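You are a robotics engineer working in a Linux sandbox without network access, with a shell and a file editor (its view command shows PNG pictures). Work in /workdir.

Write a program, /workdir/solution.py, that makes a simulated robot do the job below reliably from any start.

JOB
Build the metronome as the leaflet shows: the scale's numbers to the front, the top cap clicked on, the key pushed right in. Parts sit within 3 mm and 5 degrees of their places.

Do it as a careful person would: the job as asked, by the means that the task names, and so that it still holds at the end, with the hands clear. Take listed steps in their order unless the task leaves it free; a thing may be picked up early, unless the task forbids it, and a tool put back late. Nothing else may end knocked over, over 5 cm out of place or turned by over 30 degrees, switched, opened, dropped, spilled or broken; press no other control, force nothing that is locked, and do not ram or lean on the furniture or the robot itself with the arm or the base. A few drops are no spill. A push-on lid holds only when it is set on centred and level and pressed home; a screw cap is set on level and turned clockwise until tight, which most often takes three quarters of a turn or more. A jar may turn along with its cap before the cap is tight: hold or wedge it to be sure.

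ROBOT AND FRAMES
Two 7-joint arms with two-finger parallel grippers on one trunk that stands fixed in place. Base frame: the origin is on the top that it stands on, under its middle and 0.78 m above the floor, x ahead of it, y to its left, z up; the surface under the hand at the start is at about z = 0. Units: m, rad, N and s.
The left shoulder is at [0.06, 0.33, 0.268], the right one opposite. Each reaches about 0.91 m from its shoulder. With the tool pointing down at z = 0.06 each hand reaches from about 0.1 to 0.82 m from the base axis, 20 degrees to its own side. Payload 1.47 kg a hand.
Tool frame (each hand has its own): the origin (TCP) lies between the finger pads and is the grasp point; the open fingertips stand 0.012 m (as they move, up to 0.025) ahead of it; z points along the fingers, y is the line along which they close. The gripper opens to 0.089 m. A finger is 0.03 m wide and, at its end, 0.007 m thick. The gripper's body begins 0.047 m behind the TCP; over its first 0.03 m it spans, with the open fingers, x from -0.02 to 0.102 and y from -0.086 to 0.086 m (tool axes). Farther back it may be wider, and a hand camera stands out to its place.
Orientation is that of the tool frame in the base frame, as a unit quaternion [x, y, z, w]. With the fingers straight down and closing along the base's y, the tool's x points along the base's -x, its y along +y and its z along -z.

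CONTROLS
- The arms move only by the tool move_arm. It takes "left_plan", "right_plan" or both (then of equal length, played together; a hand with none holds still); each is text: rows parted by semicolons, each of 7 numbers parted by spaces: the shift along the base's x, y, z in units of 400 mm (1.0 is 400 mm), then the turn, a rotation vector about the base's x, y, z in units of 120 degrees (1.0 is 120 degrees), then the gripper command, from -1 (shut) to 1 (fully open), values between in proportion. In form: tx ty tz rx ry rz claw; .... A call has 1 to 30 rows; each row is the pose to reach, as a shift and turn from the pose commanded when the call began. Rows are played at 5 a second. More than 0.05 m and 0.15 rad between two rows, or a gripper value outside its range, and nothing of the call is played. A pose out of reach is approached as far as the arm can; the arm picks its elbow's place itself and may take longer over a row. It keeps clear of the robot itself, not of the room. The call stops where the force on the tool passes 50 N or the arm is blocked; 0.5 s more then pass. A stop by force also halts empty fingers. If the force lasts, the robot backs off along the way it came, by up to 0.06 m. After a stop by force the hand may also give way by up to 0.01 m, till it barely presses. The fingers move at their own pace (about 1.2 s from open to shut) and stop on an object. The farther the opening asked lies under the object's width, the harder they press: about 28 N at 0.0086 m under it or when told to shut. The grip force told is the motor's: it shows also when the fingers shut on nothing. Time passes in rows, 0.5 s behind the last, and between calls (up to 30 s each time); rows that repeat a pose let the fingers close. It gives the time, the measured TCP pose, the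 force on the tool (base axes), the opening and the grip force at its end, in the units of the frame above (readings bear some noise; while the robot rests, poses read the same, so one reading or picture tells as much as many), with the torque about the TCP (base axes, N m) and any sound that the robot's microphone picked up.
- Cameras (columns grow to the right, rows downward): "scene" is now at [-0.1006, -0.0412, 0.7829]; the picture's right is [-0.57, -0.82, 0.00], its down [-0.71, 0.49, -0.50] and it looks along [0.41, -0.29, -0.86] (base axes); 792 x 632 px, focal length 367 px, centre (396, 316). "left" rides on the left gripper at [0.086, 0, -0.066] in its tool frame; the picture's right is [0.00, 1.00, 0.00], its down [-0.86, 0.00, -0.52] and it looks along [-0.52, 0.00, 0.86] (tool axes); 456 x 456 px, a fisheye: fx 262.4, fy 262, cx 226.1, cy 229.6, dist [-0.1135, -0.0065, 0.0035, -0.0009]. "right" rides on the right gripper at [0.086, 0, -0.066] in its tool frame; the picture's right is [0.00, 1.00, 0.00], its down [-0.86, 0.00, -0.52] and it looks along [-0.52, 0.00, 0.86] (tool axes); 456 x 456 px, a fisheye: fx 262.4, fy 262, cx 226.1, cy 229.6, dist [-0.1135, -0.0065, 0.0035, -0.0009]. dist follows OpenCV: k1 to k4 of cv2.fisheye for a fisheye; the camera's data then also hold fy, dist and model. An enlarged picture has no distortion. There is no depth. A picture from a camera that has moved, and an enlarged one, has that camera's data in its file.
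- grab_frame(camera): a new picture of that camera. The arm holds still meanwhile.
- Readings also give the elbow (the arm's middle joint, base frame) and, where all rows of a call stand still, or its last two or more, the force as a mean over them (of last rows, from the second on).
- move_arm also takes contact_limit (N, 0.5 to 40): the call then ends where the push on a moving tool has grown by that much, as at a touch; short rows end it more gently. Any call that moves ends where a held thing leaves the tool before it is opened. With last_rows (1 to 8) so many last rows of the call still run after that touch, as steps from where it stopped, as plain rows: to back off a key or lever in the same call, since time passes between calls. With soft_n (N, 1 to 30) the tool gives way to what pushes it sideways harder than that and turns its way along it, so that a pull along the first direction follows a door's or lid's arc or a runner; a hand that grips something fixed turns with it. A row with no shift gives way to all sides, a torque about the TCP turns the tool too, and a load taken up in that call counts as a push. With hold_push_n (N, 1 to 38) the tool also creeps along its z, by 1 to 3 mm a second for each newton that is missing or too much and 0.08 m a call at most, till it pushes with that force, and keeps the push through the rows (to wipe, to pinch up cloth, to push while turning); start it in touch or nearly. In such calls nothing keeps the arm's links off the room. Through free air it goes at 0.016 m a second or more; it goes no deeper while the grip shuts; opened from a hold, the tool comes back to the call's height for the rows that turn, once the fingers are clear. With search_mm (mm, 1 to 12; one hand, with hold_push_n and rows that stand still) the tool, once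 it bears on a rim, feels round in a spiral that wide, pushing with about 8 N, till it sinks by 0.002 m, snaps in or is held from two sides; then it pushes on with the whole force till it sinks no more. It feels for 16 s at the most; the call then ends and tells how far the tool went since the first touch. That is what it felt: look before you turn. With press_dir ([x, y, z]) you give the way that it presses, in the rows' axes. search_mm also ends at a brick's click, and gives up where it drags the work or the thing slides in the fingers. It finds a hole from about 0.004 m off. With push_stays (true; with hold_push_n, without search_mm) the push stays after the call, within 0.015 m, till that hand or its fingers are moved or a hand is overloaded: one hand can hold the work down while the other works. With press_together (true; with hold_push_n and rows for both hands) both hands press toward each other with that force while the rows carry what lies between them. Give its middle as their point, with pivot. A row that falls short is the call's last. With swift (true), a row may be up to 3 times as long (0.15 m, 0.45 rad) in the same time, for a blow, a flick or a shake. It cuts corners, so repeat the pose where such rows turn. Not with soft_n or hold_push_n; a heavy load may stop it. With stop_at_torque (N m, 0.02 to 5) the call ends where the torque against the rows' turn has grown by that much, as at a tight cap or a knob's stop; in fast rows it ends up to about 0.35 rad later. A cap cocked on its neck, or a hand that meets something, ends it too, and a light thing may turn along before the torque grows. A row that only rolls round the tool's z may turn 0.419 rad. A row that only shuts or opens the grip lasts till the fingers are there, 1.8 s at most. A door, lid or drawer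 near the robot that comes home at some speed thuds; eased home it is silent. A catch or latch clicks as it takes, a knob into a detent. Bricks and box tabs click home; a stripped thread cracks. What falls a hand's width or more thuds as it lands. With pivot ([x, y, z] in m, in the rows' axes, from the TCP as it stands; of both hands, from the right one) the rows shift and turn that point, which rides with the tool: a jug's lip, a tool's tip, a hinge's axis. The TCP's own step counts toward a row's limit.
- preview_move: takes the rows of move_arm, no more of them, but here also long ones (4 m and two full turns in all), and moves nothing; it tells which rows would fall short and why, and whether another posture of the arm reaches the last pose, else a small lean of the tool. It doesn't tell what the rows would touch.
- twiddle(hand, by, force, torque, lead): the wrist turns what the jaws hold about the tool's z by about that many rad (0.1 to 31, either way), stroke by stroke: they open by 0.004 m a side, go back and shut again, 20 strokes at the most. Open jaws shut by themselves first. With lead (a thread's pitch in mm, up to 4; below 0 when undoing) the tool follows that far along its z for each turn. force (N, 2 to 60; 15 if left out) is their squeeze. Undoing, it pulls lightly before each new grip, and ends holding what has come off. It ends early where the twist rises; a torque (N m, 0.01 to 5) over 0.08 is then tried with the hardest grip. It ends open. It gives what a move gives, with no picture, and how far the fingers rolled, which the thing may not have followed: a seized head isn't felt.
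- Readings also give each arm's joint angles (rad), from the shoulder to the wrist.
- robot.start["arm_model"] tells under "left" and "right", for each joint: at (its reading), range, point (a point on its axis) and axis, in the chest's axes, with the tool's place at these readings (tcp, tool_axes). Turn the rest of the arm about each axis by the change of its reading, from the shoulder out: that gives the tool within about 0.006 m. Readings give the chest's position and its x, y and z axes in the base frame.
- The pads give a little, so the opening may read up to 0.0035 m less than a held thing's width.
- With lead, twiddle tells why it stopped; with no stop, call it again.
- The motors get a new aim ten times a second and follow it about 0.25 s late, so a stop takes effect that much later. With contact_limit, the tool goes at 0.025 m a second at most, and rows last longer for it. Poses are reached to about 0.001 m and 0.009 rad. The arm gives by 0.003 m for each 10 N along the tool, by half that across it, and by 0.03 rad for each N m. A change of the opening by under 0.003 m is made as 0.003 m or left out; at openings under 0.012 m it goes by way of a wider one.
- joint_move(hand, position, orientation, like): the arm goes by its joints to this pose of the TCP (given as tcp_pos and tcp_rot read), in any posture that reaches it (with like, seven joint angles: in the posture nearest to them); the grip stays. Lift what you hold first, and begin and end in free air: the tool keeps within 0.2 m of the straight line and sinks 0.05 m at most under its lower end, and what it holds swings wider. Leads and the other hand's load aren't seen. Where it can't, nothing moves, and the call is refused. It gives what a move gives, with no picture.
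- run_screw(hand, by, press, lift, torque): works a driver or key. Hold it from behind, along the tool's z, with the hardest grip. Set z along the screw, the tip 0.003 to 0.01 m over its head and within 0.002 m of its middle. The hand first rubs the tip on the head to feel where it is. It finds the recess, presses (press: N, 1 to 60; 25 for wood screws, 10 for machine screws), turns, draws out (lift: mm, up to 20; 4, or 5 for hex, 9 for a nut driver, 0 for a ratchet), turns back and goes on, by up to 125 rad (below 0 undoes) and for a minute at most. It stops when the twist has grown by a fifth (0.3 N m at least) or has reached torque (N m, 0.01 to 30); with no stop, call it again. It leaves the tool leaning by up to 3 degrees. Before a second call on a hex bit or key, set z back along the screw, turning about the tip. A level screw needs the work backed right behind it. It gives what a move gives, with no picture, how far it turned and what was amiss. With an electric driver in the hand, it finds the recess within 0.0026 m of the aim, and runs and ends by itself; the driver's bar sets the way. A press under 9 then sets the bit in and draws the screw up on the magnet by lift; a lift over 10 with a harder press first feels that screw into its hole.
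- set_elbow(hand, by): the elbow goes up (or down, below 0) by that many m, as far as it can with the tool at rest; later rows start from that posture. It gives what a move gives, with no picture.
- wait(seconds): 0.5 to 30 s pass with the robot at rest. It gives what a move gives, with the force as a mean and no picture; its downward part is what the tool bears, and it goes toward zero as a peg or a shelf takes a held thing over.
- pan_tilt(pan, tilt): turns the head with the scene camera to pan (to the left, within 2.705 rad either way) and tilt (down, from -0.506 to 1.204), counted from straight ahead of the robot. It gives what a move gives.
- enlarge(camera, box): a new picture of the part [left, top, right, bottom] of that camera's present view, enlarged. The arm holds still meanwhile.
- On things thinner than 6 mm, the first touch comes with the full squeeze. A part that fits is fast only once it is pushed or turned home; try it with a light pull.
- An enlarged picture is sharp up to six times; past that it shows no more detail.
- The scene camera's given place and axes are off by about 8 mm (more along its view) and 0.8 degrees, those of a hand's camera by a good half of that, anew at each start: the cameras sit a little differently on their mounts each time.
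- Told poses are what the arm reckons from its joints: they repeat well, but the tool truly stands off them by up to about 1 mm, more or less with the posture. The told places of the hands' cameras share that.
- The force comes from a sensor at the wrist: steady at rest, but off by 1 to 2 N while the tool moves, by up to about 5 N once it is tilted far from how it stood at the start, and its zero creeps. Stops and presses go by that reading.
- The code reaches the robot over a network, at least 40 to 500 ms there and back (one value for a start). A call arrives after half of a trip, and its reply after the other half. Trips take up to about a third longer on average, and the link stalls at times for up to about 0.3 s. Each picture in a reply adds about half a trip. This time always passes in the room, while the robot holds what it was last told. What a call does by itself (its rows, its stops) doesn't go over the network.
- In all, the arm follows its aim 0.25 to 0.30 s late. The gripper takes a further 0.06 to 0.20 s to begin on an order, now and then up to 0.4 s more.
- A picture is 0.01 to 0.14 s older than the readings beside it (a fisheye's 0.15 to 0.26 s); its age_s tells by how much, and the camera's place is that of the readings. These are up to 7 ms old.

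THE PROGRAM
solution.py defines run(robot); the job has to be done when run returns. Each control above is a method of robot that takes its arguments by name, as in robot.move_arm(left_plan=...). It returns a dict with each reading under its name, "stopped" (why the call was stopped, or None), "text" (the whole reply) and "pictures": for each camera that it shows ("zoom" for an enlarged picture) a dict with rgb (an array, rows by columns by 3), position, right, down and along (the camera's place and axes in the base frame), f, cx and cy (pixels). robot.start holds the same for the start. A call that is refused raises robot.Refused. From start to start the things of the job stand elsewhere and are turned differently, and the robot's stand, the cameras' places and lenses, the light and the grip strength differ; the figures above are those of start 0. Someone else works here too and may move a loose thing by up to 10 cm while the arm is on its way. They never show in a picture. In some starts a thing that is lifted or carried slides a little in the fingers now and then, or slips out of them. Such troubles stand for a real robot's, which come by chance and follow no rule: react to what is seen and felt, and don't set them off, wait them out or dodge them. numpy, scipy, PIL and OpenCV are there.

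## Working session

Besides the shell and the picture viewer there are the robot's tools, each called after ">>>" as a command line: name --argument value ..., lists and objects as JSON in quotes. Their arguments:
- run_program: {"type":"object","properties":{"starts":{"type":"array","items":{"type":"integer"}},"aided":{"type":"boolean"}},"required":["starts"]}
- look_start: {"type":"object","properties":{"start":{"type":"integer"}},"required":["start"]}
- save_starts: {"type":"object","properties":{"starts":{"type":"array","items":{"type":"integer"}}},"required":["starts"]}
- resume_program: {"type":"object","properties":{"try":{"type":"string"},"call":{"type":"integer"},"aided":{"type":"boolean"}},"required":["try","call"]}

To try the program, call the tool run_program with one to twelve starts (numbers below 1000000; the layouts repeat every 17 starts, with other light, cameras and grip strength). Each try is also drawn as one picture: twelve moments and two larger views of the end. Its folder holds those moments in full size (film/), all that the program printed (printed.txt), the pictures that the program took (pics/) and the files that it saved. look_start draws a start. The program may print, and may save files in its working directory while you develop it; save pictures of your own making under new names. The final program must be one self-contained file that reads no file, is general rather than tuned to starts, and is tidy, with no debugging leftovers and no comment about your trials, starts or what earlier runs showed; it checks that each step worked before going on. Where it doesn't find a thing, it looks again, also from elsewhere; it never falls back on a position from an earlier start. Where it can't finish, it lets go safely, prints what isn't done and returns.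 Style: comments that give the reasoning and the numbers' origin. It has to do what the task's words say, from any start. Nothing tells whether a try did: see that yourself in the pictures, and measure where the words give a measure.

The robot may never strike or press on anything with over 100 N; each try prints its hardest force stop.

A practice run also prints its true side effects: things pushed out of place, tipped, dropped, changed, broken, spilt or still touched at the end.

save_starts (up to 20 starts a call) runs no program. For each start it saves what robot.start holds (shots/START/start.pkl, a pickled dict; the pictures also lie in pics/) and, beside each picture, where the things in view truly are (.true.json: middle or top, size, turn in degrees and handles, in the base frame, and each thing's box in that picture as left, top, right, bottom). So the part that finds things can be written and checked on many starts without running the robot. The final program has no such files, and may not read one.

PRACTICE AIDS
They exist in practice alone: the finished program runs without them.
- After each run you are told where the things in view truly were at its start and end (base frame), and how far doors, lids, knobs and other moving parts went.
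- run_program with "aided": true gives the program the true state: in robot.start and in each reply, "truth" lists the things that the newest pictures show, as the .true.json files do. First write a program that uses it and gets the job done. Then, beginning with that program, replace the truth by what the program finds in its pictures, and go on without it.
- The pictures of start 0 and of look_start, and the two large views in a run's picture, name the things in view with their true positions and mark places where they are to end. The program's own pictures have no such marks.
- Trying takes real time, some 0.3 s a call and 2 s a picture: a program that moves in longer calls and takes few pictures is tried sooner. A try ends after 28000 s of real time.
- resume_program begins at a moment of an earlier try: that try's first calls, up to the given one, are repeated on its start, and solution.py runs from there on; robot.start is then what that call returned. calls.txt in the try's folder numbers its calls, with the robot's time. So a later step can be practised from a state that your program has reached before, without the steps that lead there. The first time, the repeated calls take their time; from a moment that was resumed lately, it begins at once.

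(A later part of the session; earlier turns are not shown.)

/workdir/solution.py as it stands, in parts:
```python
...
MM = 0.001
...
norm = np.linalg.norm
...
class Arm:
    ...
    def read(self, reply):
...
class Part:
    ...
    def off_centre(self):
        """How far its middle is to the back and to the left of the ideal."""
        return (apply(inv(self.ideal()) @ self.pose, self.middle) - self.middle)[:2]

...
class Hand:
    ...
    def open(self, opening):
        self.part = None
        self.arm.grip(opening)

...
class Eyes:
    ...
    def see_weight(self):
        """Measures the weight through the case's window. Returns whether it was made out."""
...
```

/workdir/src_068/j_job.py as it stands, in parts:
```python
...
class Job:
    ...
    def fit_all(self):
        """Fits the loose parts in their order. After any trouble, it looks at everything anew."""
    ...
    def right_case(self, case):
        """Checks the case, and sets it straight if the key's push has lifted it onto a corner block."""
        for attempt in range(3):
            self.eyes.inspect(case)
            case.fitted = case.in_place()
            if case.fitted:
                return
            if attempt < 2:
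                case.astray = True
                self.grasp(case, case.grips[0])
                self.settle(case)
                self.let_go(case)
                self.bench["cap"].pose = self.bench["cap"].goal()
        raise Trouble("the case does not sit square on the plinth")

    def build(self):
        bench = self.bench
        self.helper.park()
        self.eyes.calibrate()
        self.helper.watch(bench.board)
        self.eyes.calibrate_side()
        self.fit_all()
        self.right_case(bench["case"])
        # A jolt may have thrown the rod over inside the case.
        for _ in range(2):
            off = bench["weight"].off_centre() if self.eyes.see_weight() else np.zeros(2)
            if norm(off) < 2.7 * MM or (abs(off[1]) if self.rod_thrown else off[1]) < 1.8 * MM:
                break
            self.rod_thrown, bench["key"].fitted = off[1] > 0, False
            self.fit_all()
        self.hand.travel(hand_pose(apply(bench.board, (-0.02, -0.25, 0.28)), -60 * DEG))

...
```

```bash
cd /workdir && cat src/a_geom.py src/b_arm.py && cat dev/final.py
```

```text
"""Builds the metronome in the leaflet's order with the right arm.

Every part is described by its edges. The hand camera is first calibrated on
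the plinth; after that a part is found by fitting its edges to pictures, is
looked at again in the fingers, and is steered onto its seat by what one and
the same picture shows of both. It is lowered under a force limit, and its
place is measured once more after the hand has let go.

Poses are 4 x 4 matrices in the base frame; units are m, rad and N.
"""
from contextlib import suppress
from functools import lru_cache
from itertools import product, zip_longest

import cv2
import numpy as np
from scipy.optimize import least_squares
from scipy.spatial import ConvexHull
from scipy.spatial.distance import cdist
from scipy.spatial.transform import Rotation

MM = 0.001
DEG = np.pi / 180
inv = np.linalg.inv
norm = np.linalg.norm


class Trouble(Exception):
    """A step did not go as it should; it may be tried again."""


# ------------------------------------------------------------------ geometry

def shift(x=0.0, y=0.0, z=0.0):
    pose = np.eye(4)
    pose[:3, 3] = x, y, z
    return pose


def turn(x=0.0, y=0.0, z=0.0):
    """The pose that turns by the rotation vector (x, y, z)."""
    pose = np.eye(4)
    pose[:3, :3] = cv2.Rodrigues(np.array([x, y, z], float))[0]
    return pose


def headings(degrees):
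    return [turn(z=yaw * DEG) for yaw in degrees]


def turn_about(point, yaw):
    return shift(*point) @ turn(z=yaw) @ shift(*-point)


def nudge(six):
    """The pose for three shifts and three turns."""
    pose = turn(*six[3:])
    pose[:3, 3] = six[:3]
    return pose


def place_of(pose):
    return pose[:3, 3].copy()


def turn_of(pose):
    return Rotation.from_matrix(pose[:3, :3]).as_rotvec()


def moved_to(pose, place):
    pose = pose.copy()
    pose[:3, 3] = place
    return pose


def at_height(pose, z):
    return moved_to(pose, (pose[0, 3], pose[1, 3], z))


def apply(pose, points):
    return np.asarray(points) @ pose[:3, :3].T + pose[:3, 3]


def unit(vectors):
    return vectors / np.maximum(norm(vectors, axis=-1, keepdims=True), 1e-12)


def wrap(angle, period=2 * np.pi, middle=0.0):
    """The angle, changed by whole periods to lie nearest to middle."""
    return (angle - middle + period / 2) % period - period / 2 + middle


def yaw_of(pose):
    """Heading of the x axis, read off the y axis, which a lean leaves level."""
    side = np.sign(pose[2, 2])
    return np.arctan2(-side * pose[0, 1], side * pose[1, 1])


def tilt_of(pose):
    return np.arccos(np.clip(pose[2, 2], -1, 1))


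def hand_pose(place, yaw, lean=0.0):
    """Fingers down, with the camera on the side that yaw points to.

    A lean above zero tips the fingers toward the camera's side, so that the
    camera looks more steeply down.
    """
    return shift(*place) @ turn(z=yaw) @ turn(x=np.pi) @ turn(y=lean)


# ----------------------------------------------------------------------- arm

FULL_OPENING = 0.089
ROW_SHIFT, ROW_TURN = 0.4, 120 * DEG        # the units of a row
# Behind the shoulder and over it, the elbow is clear of the work, the lamp and the head's post,
# and it stays so while it swings by up to that much round the line from shoulder to wrist.
ELBOW_HOME, MOST_SWING = (-1, -0.25, 0.6), 50 * DEG


def finger_reach(opening):
    """How far the fingertips stand ahead of the TCP at this opening.

    The fingers swing on 55 mm links, which stand straight at an opening of
    18 mm: that gives the stated 12 mm when open and 25 mm at the most.
    """
    return np.sqrt(0.055 ** 2 - (opening / 2 - 0.009) ** 2) - 0.030


def rows_between(start, goal, step=0.035, swing=0.0):
    """Evenly spaced poses up to goal. swing tells about how far the yaw changes."""
    swing = wrap(yaw_of(goal) - yaw_of(start), middle=swing)
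    tip = turn_of(inv(turn(z=swing) @ start) @ goal)
    way = place_of(goal) - place_of(start)
    # A row may turn by 0.15 rad at the most.
    count = int(np.ceil(max(norm(way) / step, (abs(swing) + norm(tip)) / 0.14, 1)))
    return [moved_to(turn(z=swing * share) @ start @ turn(*tip * share),
                     place_of(start) + way * share)
            for share in np.arange(1, count + 1) / count]


class Arm:
    """One arm: turns absolute poses into rows and keeps the last readings."""

    def __init__(self, robot, side):
        self.robot, self.side = robot, side
        self.model = robot.start["arm_model"][side]
        self.heard = ""
        self.read(robot.start)
        self.aim = self.pose
        self.asked = FULL_OPENING

    def read(self, reply):
        self.reply = reply
        self.heard += reply.get("heard") or ""
        self.pose = shift(*reply[self.side + "_tcp_pos"])
        self.pose[:3, :3] = Rotation.from_quat(reply[self.side + "_tcp_rot"]).as_matrix()
        self.force = np.array(reply[self.side + "_force"])
        self.opening = reply[self.side + "_opening"]
        self.joints = np.array(reply[self.side + "_joint angles"])
        if any("leant on" in line and self.side in line for line in reply["text"].splitlines()):
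            print("The %s arm has leant on something." % self.side)

    def wound_yaw(self):
        """The hand's yaw, counted on past a half turn as the wrist is wound.

        With the last joint at zero the camera faces away from the shoulder.
        """
        outward = place_of(self.pose) - self.model["point"][0]
        middle = np.arctan2(outward[1], outward[0]) + self.model["axis"][6][2] * self.joints[6]
        return wrap(yaw_of(self.aim), middle=middle)

    def play(self, poses, **options):
        """Plays the poses as rows. Returns why they stopped, or None."""
        poses = list(poses)
        while poses:
            rows, last = [], None
            while poses and len(rows) < 30:
                spin = turn_of(poses[0] @ inv(self.aim))
                if norm(spin) > 2.9:        # a rotation vector flips at a half turn
                    break
                last = poses.pop(0)
                step = place_of(last) - place_of(self.aim)
                row = [*step / ROW_SHIFT, *spin / ROW_TURN, 2 * self.asked / FULL_OPENING - 1]
                rows.append(" ".join("%.6f" % number for number in row))
            try:
                self.read(self.robot.move_arm(**{self.side + "_plan": "; ".join(rows)}, **options))
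            except self.robot.Refused as refusal:
                return "refused: %s" % refusal
            # Well past the stated accuracy and the arm's give under the present force.
            slack = 5 * MM + 0.6 * MM * norm(self.force)
            short = ("out of reach" in self.reply["text"]
                     or norm(place_of(last) - place_of(self.pose)) > slack)
            if "lies on the row's line" in (self.reply["stopped"] or ""):
                way = unit(place_of(last) - place_of(self.aim))
                self.aim = shift(*way * (way @ (place_of(self.pose) - place_of(last)))) @ last
                return self.reply["stopped"]
            if self.reply["stopped"] or short:
                self.aim = self.pose
                return self.reply["stopped"] or "fell short"
            self.aim = last
        return None

    def move(self, goal, step=0.035, rest=0, **options):
        """Goes straight to goal and stays there for rest rows."""
        return self.play(rows_between(self.aim, goal, step) + [goal] * rest, **options)

    def trim(self):
        """In free air, takes the aim half way to the measured pose.

        Rows count from the robot's own aim, which a stop changes by an untold mm or two.
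        """
        off = inv(self.aim) @ self.pose
        self.aim = self.aim @ nudge(np.r_[place_of(off), turn_of(off)] / 2)

    def chain(self, joints):
        """The joints' points and axes at these angles, and the last link's move since the start."""
        link, points, axes = np.eye(4), [], []
        for point, axis, by in zip(np.add(self.model["point"], self.robot.start["chest position"]),
                                   np.array(self.model["axis"]), joints - self.model["at"]):
            points.append(apply(link, point))
            axes.append(link[:3, :3] @ axis)
            link = link @ shift(*point) @ turn(*axis * by) @ shift(*-point)
        return np.array(points), np.array(axes), link

    def elbow_swing(self, joints):
        """How far the elbow is from its home at these angles, and the rise that takes it most of the way back."""
        points = self.chain(joints)[0]
        elbow, line = points[3] - points[0], unit(points[5] - points[0])
        now, home = np.cross(line, (elbow, ELBOW_HOME))
        swing = np.arctan2(np.cross(now, home) @ line, now @ home)
        rises = [(apply(turn(*line * by), elbow) - elbow)[2] for by in np.linspace(0, 0.7 * swing, 12)]
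        # It can be raised or lowered, but not led on over its highest place.
        return abs(swing), float(max(rises) if rises[1] > 0 else rises[-1])

    def safe_rows(self, poses):
        """How many of the poses can be played before the elbow swings out too far.

        The arm follows rows with the least motion of its joints, and so lets
        the elbow creep further with each round that the hand makes.
        """
        joints = self.joints
        tool = inv(self.chain(joints)[2]) @ self.aim
        for count, pose in enumerate(poses):
            points, axes, link = self.chain(joints)
            now = link @ tool
            rates = np.c_[np.cross(axes, place_of(now) - points), axes].T
            joints = joints + np.linalg.pinv(rates) @ np.r_[place_of(pose - now), turn_of(pose @ inv(now))]
            if self.elbow_swing(joints)[0] > MOST_SWING:
                return count
        return len(poses)

    def tuck_elbow(self):
        note("elbow", np.array(self.elbow_swing(self.joints)) / (DEG, MM))
        with suppress(self.robot.Refused):      # it may be as near its home as it gets
            self.read(self.robot.set_elbow(hand=self.side, by=self.elbow_swing(self.joints)[1]))
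        note("tucked", np.array(self.elbow_swing(self.joints)) / (DEG, MM), self.joints)

    def set_opening(self, opening):
        """Sets the opening that the next rows ask for."""
        self.asked = min(opening, FULL_OPENING)

    def grip(self, opening):
        self.set_opening(opening)
        return self.play([self.aim] * 3)
"""Strips the development notes from src/ and writes the final solution.py."""
import glob, re, ast, builtins
text = "".join(open(p).read() for p in sorted(glob.glob('/workdir/src/[a-z]_*.py')))
lines = [l for l in text.split("\n") if not re.match(r"\s*(note\(|profile\b)", l)]
text = "\n".join(lines)
assert "note(" not in text and "profile" not in text
open('/workdir/solution.py', 'w').write(text)
tree = ast.parse(text)
# unused module names, functions, attributes and locals
names = [n.id for n in ast.walk(tree) if isinstance(n, ast.Name) and isinstance(n.ctx, ast.Load)]
attrs = [n.attr for n in ast.walk(tree) if isinstance(n, ast.Attribute) and isinstance(n.ctx, ast.Load)]
for n in ast.walk(tree):
    if isinstance(n, (ast.FunctionDef, ast.ClassDef)) and n.name not in names + attrs and not n.name.startswith('__') and n.name != 'run':
        print('unused def', n.name)
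    if isinstance(n, ast.Attribute) and isinstance(n.ctx, ast.Store) and n.attr not in attrs:
        print('unused attr', n.attr, n.lineno)
    if isinstance(n, (ast.Import, ast.ImportFrom)):
        for a in n.names:
            if (a.asname or a.name) not in names: print('unused import', a.name)
    if isinstance(n, ast.FunctionDef):
        loads = {m.id for m in ast.walk(n) if isinstance(m, ast.Name) and isinstance(m.ctx, ast.Load)}
        for m in ast.walk(n):
            if isinstance(m, ast.Name) and isinstance(m.ctx, ast.Store) and m.id not in loads and m.id != '_':
                print('unused local', n.name, m.id, m.lineno)
        for a in n.args.args:
            if a.arg not in loads and a.arg != 'self': print('unused arg', n.name, a.arg)
for n in tree.body:
    if isinstance(n, ast.Assign):
        for m in ast.walk(n):
            if isinstance(m, ast.Name) and isinstance(m.ctx, ast.Store) and m.id not in names: print('unused global', m.id)
print(len(lines), 'lines; longest', max(map(len, lines)), '; over 120:', sum(len(l) > 120 for l in lines))
```

```bash
cd /workdir && cat src/g_bench.py
```

```text
# --------------------------------------------------------------------- bench

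CLEAR = 10 * MM         # kept from all things on the way: rows cut corners by a few mm
TIGHT = 2 * MM          # the least room that the hand is lowered into: twice its error
MOST_LEAN = 66 * DEG    # of the hand: any further, and its cable socket would touch the mat


class Bench:
    """What stands where: for keeping the hand clear and telling what hides what."""

    def __init__(self, robot):
        self.shoulder = np.add(robot.start["chest position"],
                               robot.start["arm_model"]["right"]["point"][0])
        # The arm keeps its hand 80 mm from the axes of the arms' columns and of the head's post.
        self.trunk, (x, y, z) = Shape().barrel((0, 0, 0), (0, 0, 800), 80), self.shoulder / MM
        for side in (y, -y):
            self.trunk.barrel((x, side, 0), (x, side, z + 50), 80)
        self.kit = make_kit()
        self.fittings, self.surroundings = fittings_shape(), surroundings_shape()
        self.board = None

    def __getitem__(self, name):
        return next(part for part in self.kit if part.name == name)

    def loose(self):
        return [part for part in self.kit if not part.fitted]

    def put(self, part, pose):
        """Gives the part a new pose. What is fitted on it goes along."""
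        for other in self.kit:
            if other.base is part and other.fitted and part.pose is not None:
                self.put(other, pose @ inv(part.pose) @ other.pose)
        part.pose = pose

    def in_holder(self, part, pose):
        """Whether the part is in its holder at this pose, either way up."""
        return (part.holder is not None and np.sin(tilt_of(pose)) < 10 * DEG
                and norm(apply(self.board @ part.holder - pose, part.middle)) < 8 * MM)

    def things(self, *without):
        return [(self.fittings, self.board)] + [(part.shape, part.pose) for part in self.kit
                                                if part.pose is not None and part not in without]

    def gap(self, points, enough, *without):
        """How far the points are from the nearest thing, up to enough."""
        for shape, pose in [(self.surroundings, self.board), (self.trunk, np.eye(4)), *self.things(*without)]:
            enough = shape.gap(apply(inv(pose), points), enough)
        return enough

    def rest_yaw(self, tool):
        """The yaw at which the wrist is unwound there: the camera faces away from the shoulder."""
        outward = place_of(tool) - self.shoulder
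        return 0.8 * np.arctan2(outward[1], outward[0])

    def winding(self, tool):
        """How far the wrist is wound. Wound far to the right, the elbow swings toward the head."""
        return wrap(yaw_of(tool) - self.rest_yaw(tool), middle=20 * DEG)

    def spare_reach(self, tool):
        """By how much the arm could fold further at this pose.

        The wrist joint lies 0.247 m behind the TCP and 0.076 m aside, toward the
        shoulder. The elbow's stop keeps it 0.134 m from there.
        """
        shoulder = apply(inv(tool), self.shoulder)
        return np.hypot(norm(shoulder[:2]) - 0.076, shoulder[2] + 0.247) - 0.134

    def height(self, points):
        """How far the lowest of the points is over the board or, beside it, the table."""
        over_board = (np.abs(apply(inv(self.board), points)[:, :2]) < np.add(BOARD_HALF, TIGHT)).all(axis=1)
        return (points[:, 2] - BOARD_TOP * over_board).min()

    def floor(self, point):
        """The height of the table, the mat or the plinth under the point."""
        on_plinth = np.abs(apply(inv(self["plinth"].pose), point)[:2]).max() < PLINTH_HALF
        return point[2] - self.height(point[None]) + PLINTH_TOP * on_plinth

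    def gaps(self, part, pose):
        """How far the part would be from the mat, from the holders, from the plinth and from each other part."""
        points = apply(pose, part.shape.points())
        return [self.height(points)] + [shape.gap(apply(inv(there), points), CLEAR)
                                        for shape, there in self.things(part)]

    def bears(self, part, pose):
        """Whether the part could rest at this pose: it touches something, and is not sunk in what is solid."""
        gaps = self.gaps(part, pose)
        return self.in_holder(part, pose) or min(gaps) < 4 * MM and min(gaps[:3]) > -3 * MM

    def landing(self, part, pose):
        """Where the part would come down, were it let go at this pose."""
        while min(self.gaps(part, pose)) > MM:
            pose = shift(z=-2 * MM) @ pose
        return pose

    def room_for(self, part, grip, pose):
        """The open hand's clearance at the part, were it there, and on its way up."""
        tool = pose @ grip.pose
        if np.pi - tilt_of(tool) > MOST_LEAN or min(
                self.spare_reach(shift(z=rise) @ tool) for rise in (0, 0.05, 0.1)) < 8 * MM:
            return 0.0
        skin = apply(tool, hand_skin(grip.opening)) + (0, 0, 4.5 * MM * grip.low)
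        # The mat's height is known better than the things' places, so room over it counts double.
        gap = min(2 * self.height(skin) - TIGHT, CLEAR)
        # A leaning hand must not end up under the lamp.
        for rise in (0, 0.015, 0.03, 0.05) + (0.12, 0.2) * grip.makeshift:
            if gap > TIGHT:
                gap = self.gap(skin + (0, 0, rise), gap, part)
        return gap

    def takes(self, part, pose, grips):
        """Yields the ways to take the part at pose: their worth, the grip and the twin pose."""
        for grip in grips:
            for twin in part.twins:
                room = self.room_for(part, grip, pose @ twin)
                if room > TIGHT:
                    # Room counts most, then a sure grip, then an unwound wrist.
                    ends = [pose @ twin] + [part.goal(roll=-grip.roll)] * (not grip.makeshift)
                    wound = sum(self.winding(end @ grip.pose) ** 2 for end in ends)
                    # On a fallen part both fingers should reach down alike, with the wrist well up.
                    _, uneven, down = np.abs((pose @ twin @ grip.pose)[2, :3])
                    awkward = (10 * uneven + 2 * max(0.7 - down, 0)) * grip.makeshift
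                    yield min(room, 6 * MM) / MM - grip.rank - wound / 6 - awkward, grip, pose @ twin

    def free_places(self, part, rests):
        """Poses on the mat where the part could lie well apart, the nearest first."""
        places = [self.board @ shift(x, y) for x in (-0.04, -0.01, 0.02) for y in np.arange(-0.3, 0.31, 0.04)]
        for place in sorted(places, key=lambda place: norm(place_of(place) - apply(part.pose, part.middle))):
            for pose in [place @ spin @ rest for rest in rests for spin in spins(12)]:
                on_board = np.abs(apply(inv(self.board) @ pose, part.shape.corners)[:, :2]) < BOARD_HALF
                if on_board.all() and self.gap(apply(pose, part.shape.points()), 2 * CLEAR, part) > 1.5 * CLEAR:
                    yield pose

    def tipped(self, part, grip, place):
        """The pose in which the part is let go at the place.

        Where the hand would lean by over 45 degrees, a squat part is set on its edge
        and drops the rest of the way: they all right themselves from 50 degrees.
        """
        fingers = (place @ grip.pose)[:3, 2]
        excess = np.arccos(np.clip(-fingers[2], -1, 1)) - 45 * DEG
        if part.holder is not None or tilt_of(place) > DEG or excess < DEG:
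            return place
        spin = turn(*unit(np.cross(fingers, (0, 0, -1))) * min(excess, 50 * DEG)) @ moved_to(place, (0, 0, 0))
        return shift(*apply(place, part.middle * (1, 1, 0))) @ part.resting(spin)

    def plan(self, part):
        """The part's next move: the grip, its twin pose, and the place to take it to (None: its seat).

        The search goes backward from the seat: first to places where it stands
        upright, then to places where it lies, and can be taken for those. It
        returns None if the fingers can't get round the part.
        """
        seated = part.at_seat()
        leads = {grip: None for grip in part.grips if not grip.makeshift and self.room_for(
            part, grip, part.goal(roll=part.next_roll() if seated else -grip.roll)) > TIGHT}
        takes = [take[1:] for take in sorted(self.takes(part, part.pose, leads if seated else part.grips),
                                             key=lambda take: -take[0])]
        for grip, pose in takes:
            if grip in leads and (not seated or norm(turn_of(inv(part.goal()) @ pose)) < 12 * DEG):
                return grip, pose, None
        upright = ([self.board @ part.holder @ spin for spin in spins(max(len(part.twins), 2))]
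                   if part.holder_shape else self.free_places(part, part.rests[:1]))
        rests = [rest @ spin for rest in part.rests for spin in spins(2 if part.name == "scale" else 1)]
        lying = [self.free_places(part, rests) for _ in range(2)]
        for places in [upright, *lying] if takes and not seated else ():
            onward = list(leads)
            for place in places:
                if any(worth + grip.rank * (grip.makeshift or grip.low) > 4
                       for worth, grip, _ in self.takes(part, place, onward)):
                    for grip in set(part.grips) - set(leads):
                        if self.room_for(part, grip, self.tipped(part, grip, place)) > 2 * TIGHT:
                            leads[grip] = self.tipped(part, grip, place)
                if any(grip in leads for grip, _ in takes[:3]) and not part.holder_shape:
                    break
            for grip, pose in takes:
                if grip in leads:
                    return grip, pose, leads[grip]
        return None

    def plan_rake(self, part):
        """How the shut fingertips can push a low part to where it has more room: their pose, and the shift."""
        skin, floor = hand_skin(0), max(part.corners()[:, 2].min(), BOARD_TOP) + MM
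        half = part.length * max(0.5 - 0.01 / part.size, 0)
        pushes = [(spot, spin[:3, 0] * far) for spin in spins(8) for far in (0.03, 0.06)
                  for spot in apply(part.pose, part.middle + np.linspace(-half, half, 5))
                  if abs(apply(inv(self.board), spot + spin[:3, 0] * far)[0]) < 0.06
                  and part.corners()[:, 2].max() < 0.07 and not part.at_seat()]
        pushes.sort(key=lambda push: -self.gap(sum(push) + ((0, 0, 0), (0, 0, 0.06)), 0.06, part))

        def free(tool, *without):
            return all(self.spare_reach(pose) > 8 * MM and self.gap(apply(pose, skin), CLEAR, *without) > TIGHT
                       for pose in (shift(z=rise) @ tool for rise in (1.2 * MM, 0.02, 0.04, 0.15)))

        for spot, way in pushes[:40]:
            for lean in (0, -25, 25):
                for back in np.outer((0.013, 0.02, 0.03, 0.045), unit(way)):
                    tips = np.r_[(spot - back)[:2], floor] / MM
                    for grip in grips_at(tips, 0, (0, 90, -90, 45, -45, 135, 180), (lean,), (15 * np.sign(lean),)):
                        if free(grip.pose) and all(free(shift(*step) @ grip.pose, part)
                                                   for step in np.linspace(back + way, 0, 8)):
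                            return grip.pose, back + way
        part.tries += 3         # a new look seldom changes that
        raise Trouble("the hand can't get at the %s" % part.name)


class Hand:
    """The working hand: goes round things, and keeps track of what it holds."""

    def __init__(self, robot, bench):
        self.arm, self.bench = Arm(robot, "right"), bench
        self.part = None        # the part in the fingers
        self.grip = None        # the grip on it
        self.width = None       # the opening on it
        self.source = None      # where it was taken
        self.taken = None       # its pose in the tool's frame as it was taken
        self.hold = None        # and as it was last seen
        self.caution = {}       # once it has met something on its way, it goes under a force limit

    def route(self, goal, room=CLEAR):
        """Rows that lead round or over things to goal with that much room, no higher than they must."""
        bench, start = self.bench, self.arm.aim
        swing = bench.rest_yaw(goal) + bench.winding(goal) - self.arm.wound_yaw()
        if self.part:
            skin = np.vstack([hand_skin(self.width), apply(self.hold, self.part.shape.points())])
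        else:
            skin = np.vstack([hand_skin(self.arm.opening), hand_skin(self.arm.asked)])

        def gap(pose):
            points = apply(pose, skin)
            return bench.gap(points, min(CLEAR, bench.height(points)), self.part)

        ends, known = [(end[:2, 3], gap(end)) for end in (start, goal)], {}

        def clear(pose):
            """Close to an end of the way, it may be as tight as it is there."""
            least = min(there + norm(pose[:2, 3] - place) / 4 for place, there in ends)
            return bench.spare_reach(pose) > 2 * MM and gap(pose) > min(least, room) - 1.5 * MM

        def passable(first, last, by):
            key = (first.tobytes(), last.tobytes())
            if key not in known:
                poses = rows_between(first, last, 0.012, by)
                known[key] = all(map(clear, poses[::-5] + poses))
            return known[key]

        plumb = [hand_pose((0, 0, 0), yaw_of(end)) for end in (start, goal)]

        def legs(stop, out, back):
            first, last = at_height(start, out), at_height(goal, back)
            if stop is None:
                return [(start, first, 0), (first, last, swing), (last, goal, 0)]
            top = max(out, back)
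            corners = [start, first] + [moved_to(end, (*stop, height)) for end, height in (
                (start, out), (start, top), (plumb[0], top), (plumb[1], top), (goal, top), (goal, back))]
            corners += [last, goal]
            return list(zip(corners, corners[1:], (0, 0, 0, 0, swing, 0, 0, 0, 0)))

        def cost(way):
            """Height counts double: a part that slips should not fall far."""
            return len(way) * 0.007 + sum(norm((a - b)[:3, 3] * (1, 1, 2)) for a, b, _ in way)

        # The wrist turns on the way or, where there is no room for that, at a stop.
        stops = [None, start[:2, 3], goal[:2, 3]] + [
            apply(bench.board, (x, y, 0))[:2] for x, end in ((-0.03, 0.3), (0.03, 0.15))
            for y in np.arange(-end, end + 0.01, 0.1)]
        heights = [end[2, 3] + rise for end in (start, goal)
                   for rise in (0, 0.015, 0.03, 0.06, 0.1, 0.15, 0.22, 0.3)]
        for way in sorted((legs(stop, out, back) for stop in stops
                           for out in heights for back in heights), key=cost):
            if all(passable(*leg) for leg in way[-1:] + way):
                return [pose for first, last, by in way if by or not np.allclose(first, last)
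                        for pose in rows_between(first, last, 2.5 * room, by) + [last]]
        if room == CLEAR:       # shorter rows cut corners less, and so get by with less room
            return self.route(goal, CLEAR / 2)
        raise Trouble("there is no clear way for the hand")

    def play(self, poses, **options):
        """Plays rows; returns whether they all ran. Raises if the part is lost."""
        stopped = self.arm.play(poses, **options)
        note("stop", stopped) if stopped else None
        if self.part:
            self.part.pose = self.arm.pose @ self.hold
            if "left the tool" in (stopped or "") or self.arm.opening < self.width / 2:
                part, self.part = self.part, None
                part.last_held, part.pose = part.pose, None
                raise Trouble("the %s slipped out of the fingers" % part.name)
        return not stopped

    def follow(self, rows):
        """Plays rows through free air, with a halt wherever the elbow has to be tucked back."""
        least = 0
        while rows:
            if least:
                self.arm.tuck_elbow()
            count = max(self.arm.safe_rows(rows), least)
            if not self.play(rows[:count], **self.caution):
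                if self.arm.reply["stopped"]:
                    self.caution = {"contact_limit": 10}
                raise Trouble("the arm was stopped on its way")
            rows, least = rows[count:], 4

    def travel(self, goal):
        self.arm.trim()
        self.follow(self.route(goal) + [goal])
        note("aim", inv(self.arm.aim) @ self.arm.pose) if norm(place_of(self.arm.aim) - place_of(self.arm.pose)) > 1.5 * MM else None

    def slide(self, goal, step=0.012, rest=0, **options):
        """Goes straight to goal; returns whether it got there."""
        return self.play(rows_between(self.arm.aim, goal, step) + [goal] * rest, **options)

    def slide_by(self, way, step=0.012, rest=0, **options):
        return self.slide(shift(*way) @ self.arm.aim, step, rest, **options)

    def close_on(self, part, grip):
        self.arm.grip(0.0)
        part.dead_ends = []
        # The pads give by up to 3.5 mm.
        if not max(grip.width - 4 * MM, grip.width / 3) < self.arm.opening < grip.width + 3 * MM:
            part.doubts += 2
            raise Trouble("the fingers shut to %.1f mm on the %s" % (self.arm.opening / MM, part.name))
        self.part, self.grip, self.width, self.source = part, grip, self.arm.opening, part.pose
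        self.taken = self.hold = inv(self.arm.pose) @ part.pose

    def open(self, opening):
        self.part = None
        self.arm.grip(opening)

    def draw_off(self):
        """Opens the empty fingers a little and rises to where they can open fully."""
        self.open(max(self.arm.opening + 0.006, 0.02))
        skin = apply(self.arm.aim, hand_skin(FULL_OPENING))
        rise = max(np.arange(0.03, 0.13, 0.015), key=lambda rise: self.bench.gap(skin + (0, 0, rise), CLEAR))
        self.slide_by((0, 0, rise), 0.005, contact_limit=8)


class Helper:
    """The left hand: it watches from the side, and keeps the loose plinth from sliding away from the key."""

    # Rolled by 35 degrees, its camera sees the plinth, the hand clears the case,
    # and the shut fingers meet the plinth's side with an edge.
    ROLLED = turn(x=-35 * DEG) @ hand_pose((0, 0, 0), np.pi)

    def __init__(self, robot):
        self.arm, self.trail, self.touching = Arm(robot, "left"), [], False
        self.way = self.free = None

    def park(self):
        """Out of the right arm's way, passing in front of the lamp.

        The hand may start close by the lamp's shade, 0.39 m ahead, or even partly
        under it. So it first feels its way out on the level. If it is behind the
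        shade, the arm passes on the shade's left, and that is where it goes first.
        """
        x, y, z = place_of(self.arm.aim)
        y += 0.16 * (x > 0.42)
        for place in ((x, y, z), (0.24, y, z)):
            if self.arm.move(moved_to(self.arm.aim, place), 0.005, contact_limit=4):
                raise Trouble("the left hand met something on its way")
        self.arm.set_opening(0)
        for place in ((0.24, y, 0.46), (0.26, 0.26, 0.48)):
            if self.arm.move(moved_to(self.arm.aim, place)):
                raise Trouble("the left arm was stopped on its way")

    def watch(self, board):
        self.arm.move(board @ shift(0, 0.52, 0.44) @ self.ROLLED, rest=4)
        note("watch", self.arm.joints, np.array(self.arm.reply["left_elbow"]) / MM)

    def set_against(self, plinth):
        near = plinth @ shift(0, 0.078, 0.008) @ self.ROLLED @ shift(z=-finger_reach(0))
        for pose in (moved_to(self.arm.aim, (0.23, 0.1, 0.3)), shift(-0.05, 0.03, 0.1) @ near, near):
            self.trail.append(self.arm.aim)
            if self.arm.move(pose, 0.025, rest=2):
                raise Trouble("the left arm was stopped on its way")
        self.trail.append(near)
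        self.way, self.free = -plinth[:3, 1], self.arm.force
        if not self.arm.move(shift(*0.02 * self.way) @ near, 0.7 * MM, contact_limit=2.5):
            raise Trouble("the left hand found no plinth")
        self.touching = True

    def push_back(self, push, reply):
        """Takes up two thirds of the key's push; the plinth's friction on the mat holds the rest."""
        if self.touching:
            self.arm.read(reply)
            missing = 0.67 * push - (self.free - self.arm.force) @ self.way
            if abs(missing) > 1.5:
                self.arm.move(shift(*0.3 * MM * missing * self.way) @ self.arm.aim)
            note("back", push, missing, (self.free - self.arm.force) @ self.way, self.arm.pose[1, 3] / MM)

    def withdraw(self):
        self.touching = False
        while self.trail:
            self.arm.move(self.trail.pop(), 0.025, rest=1)
```

```bash
cd /workdir && cat src/h_eyes.py
```

```text
# ---------------------------------------------------------------------- eyes

SURE = 0.55             # true fits find over half of their edges
FOUND = 0.42            # chance fits of all but the smallest part find a third at the most
GLIMPSED = 0.35         # enough where a part is known to be, though partly hidden
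STANDING = (4, 4, 0.5, 0.3, 0.3, 5)     # spreads for a part that stands on the mat
IN_HAND = (2, 1, 2, 0.7, 1.5, 1)        # and for one in the fingers, in the tool's axes
# How a part may give way in the fingers: how far down, within what spreads, and by how much
# that fit must be the better one. The cap rolls on its knob; the key's height shows poorly;
# the scale's long edges fit at any height, so that only its foot tells.
SLIDES = {"cap": ([0], (2, 0.7, 3, 8, 8, 4), 0.06), "key": ([8], (1, 1, 6, 0.7, 1.5, 1), 0.1),
          "scale": ([12, 30], (1, 1, 9, 0.7, 5, 1), 0.01), "any": ([12], (1, 1, 9, 0.7, 5, 1), 0.06)}
# For looking over the board: the y looked at, the distance and the hand's yaw.
LOOKOUTS = ((-0.2, 0.48, -90), (0.2, 0.38, -90), (0.03, 0.4, 90), (0.25, 0.3, 90),
            (-0.15, 0.42, 90), (-0.3, 0.42, 0), (0, 0.45, 0))


def best(results):
    return max(results, key=lambda result: result[1], default=(None, 0.0))


class Eyes:
    """Takes the camera round, and keeps the parts' poses on the bench up to date."""

    def __init__(self, robot, bench, hand, helper):
        self.bench, self.hand, self.arm = bench, hand, hand.arm
        self.camera, self.side = Camera(robot, self.arm), Camera(robot, helper.arm, self.arm)
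        self.first_views = []   # of the board, before anything was moved

    def fly(self, place, yaw, lean=0):
        """A move high over the bench, for as long as nothing is known of it."""
        goal = hand_pose(place, yaw * DEG, lean * DEG)
        self.hand.follow(rows_between(self.arm.aim, goal, swing=yaw * DEG - self.arm.wound_yaw()) + [goal] * 2)

    def sightings(self, x, y):
        """Seeks the plinth from over (x, y), then looks at it from all round. Returns views with its poses."""
        shape, sightings = self.bench["plinth"].shape, []

        def sight(view, middles, half_size, stances):
            pose, share = best(fit_pose([view], shape, pose, (5, 5, 5, 0.5, 0.5, 2)) for middle in middles
                               for pose in sweep(view, shape, middle, half_size, stances, 3))
            note("sight", share)
            if share > FOUND:
                sightings.append((view, pose))
            return pose

        self.fly((x, y, 0.33), -90, 20)
        # The mount's error is greatest along the view, which makes the plinth seem higher or lower.
        middles = np.array([(0.28, y, BOARD_TOP + off * MM) for off in range(-24, 25, 12)])
        first = sight(self.camera.look([(0.1, y - 0.25, 0), (0.45, y + 0.25, 0)]),
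                      middles, (0.12, 0.2), headings(range(-20, 21, 4)))
        for yaw, lean in ((110, 20), (90, -10), (30, 0), (-60, -10), (-150, 0)) if sightings else ():
            fingers = hand_pose((0, 0, 0), yaw * DEG, lean * DEG)[:2, 2]
            self.fly((*first[:2, 3] - 0.1 * fingers, 0.25), yaw, lean)
            sight(self.camera.look(apply(first, shape.corners), 0.03),
                  [place_of(first)], (0.04, 0.04), [turn(z=yaw_of(first))])
        return sightings

    def calibrate(self):
        """Finds the plinth, and with it the board and the right camera's true mount."""
        self.fly((0.2, -0.65, 0.33), -130)
        # The work lies before the right arm: straight ahead of it, or to one side.
        for x, y in ((0.29, -0.33), (0.29, -0.48), (0.23, -0.26)):
            self.camera.mount = self.camera.told_mount
            sightings = self.sightings(x, y)
            if len(sightings) >= 4:
                board, miss = self.camera.calibrate(sightings, np.array(rectangle((-60, 60), (-60, 60), 14)) * MM)
                note("board", board, "miss", miss)
                if miss < 8:        # pixels: the arm's own error makes a few, a false sighting tens of them
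                    self.bench.board = self.bench["plinth"].pose = board
                    return
        raise Trouble("the plinth is not to be seen")

    def calibrate_side(self):
        """Corrects the left camera's mount, so that it shows the plinth where the right one does."""
        plinth = self.bench["plinth"]
        view = self.side.look(plinth.corners(), 0.04)
        pose, share = fit_pose([view], plinth.shape, plinth.pose, (8, 8, 8, 0.4, 0.4, 0.4), tries=6)
        note("side", inv(plinth.pose) @ pose, share)
        if share > GLIMPSED:
            self.side.mount = inv(view.tool) @ plinth.pose @ inv(pose) @ view.camera

    def side_view(self, part, points):
        """For a slim part, a list with the left camera's picture of the points.

        The right camera lies in the plane between the fingers, and so can hardly
        tell how such a part has slid or swung in that plane.
        """
        calibrated = self.side.mount is not self.side.told_mount
        return [self.side.look(points, 0.025)] if part.slim and calibrated else []

    def look_at(self, point, distance, half_size, yaw=-90, slant=0):
        """Takes the empty hand to where it sees the point, from about that side."""
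        self.arm.set_opening(FULL_OPENING)
        skin = hand_skin(FULL_OPENING)
        for further, change, lean in product((0, 0.05, 0.1, 0.15), (0, 20, -20, 45, -45, 90, -90, 135, -135, 180),
                                             (18 - slant, 18 - slant / 2, 5, -10)):
            pose = hand_pose((0, 0, 0), (yaw + change) * DEG, lean * DEG)
            # Past the fingers, the view is free round a line 18 degrees off the tool's axis.
            seen = place_of(self.camera.mount) + apply(turn(y=-18 * DEG), (0, 0, distance + further))
            pose = moved_to(pose, point - apply(pose, seen))
            if (self.bench.spare_reach(pose) > 0.02 and self.bench.winding(pose) > -150 * DEG
                    and self.bench.gap(apply(pose, skin), 3 * CLEAR) > 2 * CLEAR):
                self.hand.travel(pose)
                return self.camera.look([point], half_size)
        raise Trouble("there is no place to look from")

    def search(self, view, part, middle, half_size, lost):
        """The part's likeliest pose round middle, and its share of edges found."""
        bench = self.bench
        screens = bench.things(*lost)
        likely = [part.pose] if part.fitted else [part.goal()] if part.tries and part.base.fitted else []
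        for pose in likely + ([] if part.holder is None else [bench.board @ part.holder]):
            if view.shows(apply(pose, part.shape.corners)).all():
                views = [view] + self.side_view(part, apply(pose, part.shape.corners))
                pose, share = fit_pose(views, part.shape, pose, part.play, screens, tries=3)
                note("likely", part.name, inv(bench.board) @ pose, share)
                if share > FOUND + part.chance:
                    return pose, 1.0
        if part.holder is not None:
            return None, 0.0

        def stands_free(pose):
            """What seems to stand within another thing is a part of that."""
            inside = min(part.shape.gap(apply(inv(pose) @ there, shape.points()), CLEAR)
                         for shape, there in screens)
            return min(inside, bench.gap(apply(pose, part.shape.corners), CLEAR, *lost) / 3) > -1.5 * MM

        yaws = np.arange(-40, 41, 4) if part.fitted else np.arange(0, 360 / len(part.twins), 8)
        poses = sweep(view, part.shape, np.r_[middle[:2], BOARD_TOP], half_size, headings(yaws), 8)
        return best(result for result in (fit_pose([view], part.shape, pose, STANDING) for pose in poses)
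                    if stands_free(result[0]))

    def survey(self, parts):
        """Looks over the board, from one place after another, till the parts are found."""
        bench, views = self.bench, []
        found = {part: (None, 0.0) for part in parts}
        for y, distance, yaw in LOOKOUTS:
            lost = [part for part in parts if found[part][1] < SURE]
            if not lost and len(views) >= 3:
                break
            middle = apply(bench.board, (-0.02, y, 0))
            views.append(self.look_at(middle, distance, 0.5 * distance, yaw))
            for part in sorted(lost, key=lambda part: -part.size):
                pose, share = self.search(views[-1], part, middle, (0.14, 0.4 * distance), lost)
                note("find", part.name, inv(bench.board) @ pose, share) if share > 0.4 else None
                if share > max(found[part][1], FOUND):
                    found[part] = pose, share
                    bench.put(part, pose)
                if found[part][1]:
                    lost.remove(part)
        self.first_views = self.first_views or views
        for part in parts:
            if not part.fitted:
                part.pose, part.astray = found[part][0], False
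        part = bench.loose()[0]
        # After a mishap, the part whose turn it is gets a closer look.
        if found[part][1] < (SURE if part.tries < 2 else 1) or part.doubts > 1:
            self.hunt(part, views)

    def look_round(self, part):
        """Close views of the part from over it and from three sides."""
        middle = apply(part.pose, part.middle)
        return [self.look_at(middle, 0.19 + part.size / 2, 0.03 + 0.6 * part.size, yaw, slant)
                for yaw, slant in ((-90, 0), (-110, 35), (0, 35), (110, 35))]

    def leads(self, part, views):
        """Yields poses at which a part that may have fallen seems to be, the likeliest first."""
        bench = self.bench
        if part.pose is not None:
            yield part.pose
        if part.presses:
            yield part.goal()
        lists = [sweep(view, part.shape, apply(bench.board, (-0.02, y, 0)), (0.45 * distance,) * 2,
                       part.stances(), 40, before)
                 for view, before, (y, distance, _) in zip(views, self.first_views, LOOKOUTS)]
        # The third lookout is over the plinth.
        lists.append(sweep(views[2], part.shape, apply(bench["plinth"].pose, (0, 0, PLINTH_TOP)),
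                           (PLINTH_HALF,) * 2, part.stances(), 5, self.first_views[2]))
        if part.last_held is not None:
            lists.sort(key=lambda poses: norm(apply(poses[0], part.middle) - place_of(part.last_held)))
            lists.insert(2, [bench.landing(part, part.last_held)])
        for poses in zip_longest(*lists):
            yield from (pose for pose in poses if pose is not None and min(bench.gaps(part, pose)[:3]) > -6 * MM)

    def make_out(self, part, views):
        """The pose near the part's own that fits the views best, however it lies, and its share."""
        bench = self.bench
        screens, middle = bench.things(part), apply(part.pose, part.middle)
        floor = np.r_[middle[:2], bench.floor(middle)]

        def refine(pose, share_of_spreads):
            longest = pose[:3, :3] @ part.length
            about = shift(*apply(pose, part.middle)) @ turn(z=np.arctan2(longest[1], longest[0]))
            spreads = np.multiply(share_of_spreads, (part.size / MM / 10, 4, 12, 12, 12, 5))
            fitted, share = fit_pose(views, part.shape, pose, spreads, screens, about, 2)
            return (fitted, share) if bench.bears(part, fitted) else (pose, 0.0)

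        starts = [part.pose] + sweep(views[0], part.shape, floor, (0.04, 0.04), part.stances(), 5)
        results = [refine(start, 1) for start in starts]
        if part.name == "scale":        # it may even have landed on its foot
            results += [fit_pose(views, part.shape, shift(*floor) @ heading, (12, 12, 0.5, 1, 1, 25), screens, tries=2)
                        for heading in headings((0, 90))]
        pose = best(refine(best(results)[0] @ spin, 0.5) for spin in part.look_alikes)[0]
        if len(part.twins) > 2:         # it is round: the y axis is laid level, for the fingers to close along
            pose = pose @ turn(z=np.arctan2(pose[2, 1], pose[2, 0]))
        pose, share = refine(pose, 0.15)
        # A thin part's shadow tilts its fit by up to 15 degrees: what all but lies flat does lie flat.
        flat = part.nearest_rest(pose, bench.floor(apply(pose, part.middle)))
        if any(grip.low for grip in part.grips) and np.abs(apply(pose - flat, part.shape.corners)).max() < 5 * MM:
            pose = refine(flat, (0.15, 0.15, 0, 0, 0, 0.3))[0]
        # The fewer edges are in view, the more easily they find their like by chance.
        seen, whole = (sum(len(view.edges(part.shape, pose, hiding)) for view in views)
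                       for hiding in ([(bench.surroundings, bench.board), *screens], ()))
        return pose, share * min(0.5 + seen / max(whole, 1), 1)

    def hunt(self, part, views):
        """Follows up one lead after another, till the part is made out."""
        surveyed, visited, results = part.pose, list(part.dead_ends), []
        for part.pose in self.leads(part, views):
            middle = apply(part.pose, part.middle)
            if part.pose is surveyed or all(norm(middle - other) > 0.025 for other in visited):
                visited.append(middle)
                try:
                    results.append(self.make_out(part, self.look_round(part)))
                    note("hunt", part.name, middle / MM, apply(results[-1][0], part.middle) / MM, tilt_of(results[-1][0]) / DEG, results[-1][1])
                except Trouble:
                    continue
                if results[-1][1] < GLIMPSED:
                    part.dead_ends.append(middle)
                # The more leads have shown nothing better, the less it takes.
                if best(results)[1] > SURE + part.chance - 0.02 * (len(results) - 1) or len(results) == 7:
                    break
        pose, share = best(results)
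        part.pose, part.doubts = surveyed, 0
        if share > FOUND + part.chance and (surveyed is None or cdist(
                apply(pose, part.shape.corners), part.corners()).min(axis=1).max() > 4 * MM):
            part.pose, part.astray, part.tumbled = pose, True, True

    def read_scale(self, scale):
        """Tells by the print which face of a scale that has tumbled is its front, and which end its top.

        The back is blank, and so are the lowest 30 mm of the front.
        """
        views = self.look_round(scale)
        strip = np.array([[(-2, y, z) for y in np.arange(-6, 6.1, 0.5)] for z in np.arange(34, 146, 0.5)]) * MM

        def evidence(pose):
            total = 0
            for view in views:
                if unit(place_of(view.camera) - apply(pose, scale.middle)) @ pose[:3, 0] < -0.25:
                    grey = sample(view.rgb.mean(axis=2).astype(np.float32) + 4, view.project(apply(pose, strip)))
                    marks = np.abs(cv2.GaussianBlur(grey, (0, 0), 1.2) / cv2.blur(grey, (3, 21)) - 1).mean(axis=1)
                    # Print varies the brightness by 4 percent and more, a blank face by under one.
                    shown = view.shows(apply(pose, strip[:, 12]), self.bench.things(scale))
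                    total += (np.minimum(marks[shown], 0.04) - 0.015).sum()
            # With nothing else to go by, its foot lies nearest to where the foot was.
            far = norm(place_of(pose) - place_of(scale.pose if scale.last_held is None else scale.last_held))
            note("print", total, far)
            return total - far

        scale.pose = max((scale.pose @ flip @ spin for flip in flips(75) for spin in spins(2)), key=evidence)

    def read_cap(self, cap):
        """Tells which of the cap's sides is the longer. Like the case's top, it is 0.6 mm off square."""
        view = self.look_at(place_of(cap.pose), 0.3, 0.04)
        self.see(cap, view=view)
        strip = np.array([[(x, y, 8) for x in np.arange(23, 30, 0.1)] for y in np.arange(-20, 20, 0.2)]) * MM

        def rim(spin):
            """Where the wood's red ends. The bevel's glint makes it fall once before, further in."""
            red, green, _ = sample(view.rgb, view.project(apply(cap.pose @ spin, strip))).mean(axis=0).T
            redness = (red - green) / (red + green + 30)
            fall = np.maximum(redness[:-4] - redness[4:], 0)
            return np.flatnonzero(fall >= 0.4 * fall.max())[-1]

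        back, left, front, right = map(rim, spins(4))
        note("rim", back + front - left - right)
        if back + front < left + right:
            cap.pose = cap.pose @ turn(z=90 * DEG)

    def see(self, part, turns=(np.eye(4),), view=None):
        """Measures a part from where the hand is."""
        view = view or self.camera.look(part.corners(), 0.015)
        pose, share = best(fit_pose([view], part.shape, part.pose @ spin,
                                    STANDING if part.holder is None else part.play,
                                    self.bench.things(part), tries=3) for spin in turns)
        note("see", part.name, inv(part.pose) @ pose, share)
        # A fit that has wandered far may have found a few edges of a part that is further off still.
        if share < (0.4 if norm(place_of(pose) - place_of(part.pose)) < 4 * MM else SURE):
            part.doubts += 1
            raise Trouble("the %s is not where it was" % part.name)
        part.pose = pose

    def see_held(self, views=None, must=True):
        """Measures how the part lies in the fingers: it may have slid down or swung."""
        hand, part = self.hand, self.hand.part
        views = views or [self.camera.look(part.corners(), 0.02)] + self.side_view(part, part.corners())
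        tool, screens = views[0].tool, self.bench.things(part)
        pads = tool @ shift(z=0.012)
        pose, share = fit_pose(views, part.shape, tool @ hand.taken, IN_HAND, screens, pads, 3)
        depths, spreads, margin = SLIDES.get(part.name, SLIDES["any"])
        slid, slid_share = best(fit_pose(views, part.shape, shift(z=-depth * MM) @ tool @ hand.taken, spreads,
                                         screens, hand_pose(place_of(pads), yaw_of(tool)), 4) for depth in depths)
        if slid_share > share + margin and norm(apply(pose - slid, part.shape.corners), axis=1).max() > 3 * MM:
            pose, share, hand.taken = slid, slid_share, inv(tool) @ slid
            note("SLID")
        note("held", part.name, inv(tool @ hand.hold) @ pose, share, slid_share)
        if share > GLIMPSED:
            part.pose, hand.hold = pose, inv(tool) @ pose
            hand.taken = hand.hold if part.slim else hand.taken
        elif must:
            raise Trouble("the %s can't be made out in the fingers" % part.name)

    def line_up(self, part, mouth, seen):
        """Measures the held part and the thing seen in the same pictures. mouth: where it is to go in."""
        both = [*part.corners(), *seen.corners()]
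        views = [self.camera.look(both, 0.008), *self.side_view(part, both),
                 self.camera.look([apply(mouth, part.nose), apply(part.pose, part.nose)], 0.03)]
        self.see_held(views)
        screens = self.bench.things(seen) if seen in self.bench.kit else [(part.shape, part.pose)]
        pose, share = fit_pose(views, seen.shape, seen.pose, np.multiply(seen.play, 0.7), screens, tries=3)
        note("base", seen.name, inv(seen.pose) @ pose, share)
        if share < GLIMPSED - 0.05:     # it lies in the hand's shadow
            raise Trouble("the %s is not where it was" % seen.name)
        if part.name != "case":     # which hides too much of the plinth for a close measure
            self.bench.put(seen, pose)

    def inspect(self, part):
        """Measures a part on its seat, and those by it, from two sides. Returns them."""
        names = {"scale": [], "rod": ["movement", "scale"], "case": [],
                 "weight": ["plinth", "movement", "scale", "rod"]}
        things = [self.bench[name] for name in names.get(part.name, [part.base.name])] + [part]
        size = max(thing.size for thing in things)
        middle = np.minimum(apply(part.pose, part.middle), (1, 1, 0.11 if part.slim else 1))
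        views = [self.look_at(middle, 0.19 + size / 2, 0.02 + 0.6 * size, yaw, 40) for yaw in part.sides]
        views += self.side_view(part, np.vstack([thing.corners() for thing in things]))
        for thing in things:
            screens, about = self.bench.things(thing), thing.pose @ shift(*thing.nose)
            pose, share = fit_pose(views, thing.shape, thing.pose, thing.play, screens, about, 4)
            if thing is part:
                # It may also stand proud of its seat, and then askew unless a hole guides it.
                spreads = np.add(part.play, 0 if part.name == "key" else 2)
                proud = fit_pose(views, part.shape, part.goal(5 * MM), spreads, screens, about, 4)
                note("proud", inv(part.goal()) @ proud[0], proud[1])
                pose, share = proud if proud[1] > share + 0.06 else (pose, share)
            note("check", thing.name, inv(thing.goal() if thing.base else self.bench.board) @ pose, share)
            if share > GLIMPSED + thing.chance:
                self.bench.put(thing, pose)
            elif thing is part or thing.name in ("scale", "rod"):
                thing.fitted = False
                raise Trouble("the %s is not on its seat" % thing.name)
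        return things

    def see_weight(self):
        """Measures the weight through the case's window. Returns whether it was made out."""
        plinth, weight = self.bench["plinth"], self.bench["weight"]
        close = self.look_at(place_of(weight.ideal()), 0.26, 0.04, 165, 30)
        wide = self.camera.look(plinth.corners(), 0.02)
        self.bench.put(plinth, fit_pose([wide], plinth.shape, plinth.pose, plinth.play,
                                        self.bench.things(plinth), tries=3)[0])
        weight.pose, share = fit_pose([close], weight.shape, weight.ideal(), (2.5, 2.5, 0.2, 1, 1, 0), tries=4)
        note("window", weight.off_centre() / MM, share)
        return share > GLIMPSED / 2     # it is dark in there
```

```bash
cd /workdir && cp -r src src_073 && python - <<'EOF'
p='src/j_job.py'
t=open(p).read()
a='''        for _ in range(2):
            off = bench["weight"].off_centre() if self.eyes.see_weight() else np.zeros(2)
            if norm(off) < 2.7 * MM or (abs(off[1]) if self.rod_thrown else off[1]) < 1.8 * MM:
                break
            self.rod_thrown, bench["key"].fitted = off[1] > 0, False
            self.fit_all()
'''
b='''        for attempt in range(3):
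            off = bench["weight"].off_centre() if self.eyes.see_weight() else np.zeros(2)
            if attempt == 2 or norm(off) < 2.7 * MM or (abs(off[1]) if self.rod_thrown else off[1]) < 1.8 * MM:
                break
            self.rod_thrown, bench["key"].fitted = off[1] > 0, False
            self.fit_all()
        if norm(off) > 3 * MM:
            print("The rod leans so that the weight seems %.1f mm off its place." % (norm(off) / MM))
'''
assert a in t
open(p,'w').write(t.replace(a,b))
EOF
python dev/final.py && cp solution.py dev/final_e.py && python -c "import ast;ast.parse(open('solution.py').read())" && cat dev/end.py && cat dev/n.sh
```

```text
2192 lines; longest 119 ; over 120: 0
# usage: end.py run-glob...  last true offsets in the plinth's frame (mm)
import sys,pickle,glob,numpy as np
N={'clockwork movement':(-2,0,44),'tempo scale':(-4,0,127),'pendulum rod':(-20,0,115.5),'sliding weight':(-20,0,135),'pyramid case':(0,0,116),'top cap':(-13,0,219),'winding key':(-4,-43,46.5)}
for g in sys.argv[1:]:
  for r in sorted(glob.glob(f'/workdir/runs/{g}/log.pkl')):
    T={t['name']:t for c in pickle.load(open(r,'rb')) for t in c[2].get('truth',[])}
    if 'metronome plinth' not in T: continue
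    P=T['metronome plinth']; a=-np.radians(P['yaw']+90); R=np.array([[np.cos(a),-np.sin(a),0],[np.sin(a),np.cos(a),0],[0,0,1]])
    print(r.split('/')[-2],' '.join('%s(%.1f,%.1f)'%(n.split()[1][:3],*(R@(np.array(T[n]['centre'])-[*P['centre'][:2],0])*1000-s)[:2]) for n,s in N.items()))
# usage: n.sh run [from-pattern]
sed -n "/${2:-.}/,\$p" /workdir/runs/$1/notes.txt | grep -v 'force on the tool changed' | cut -c1-220
```

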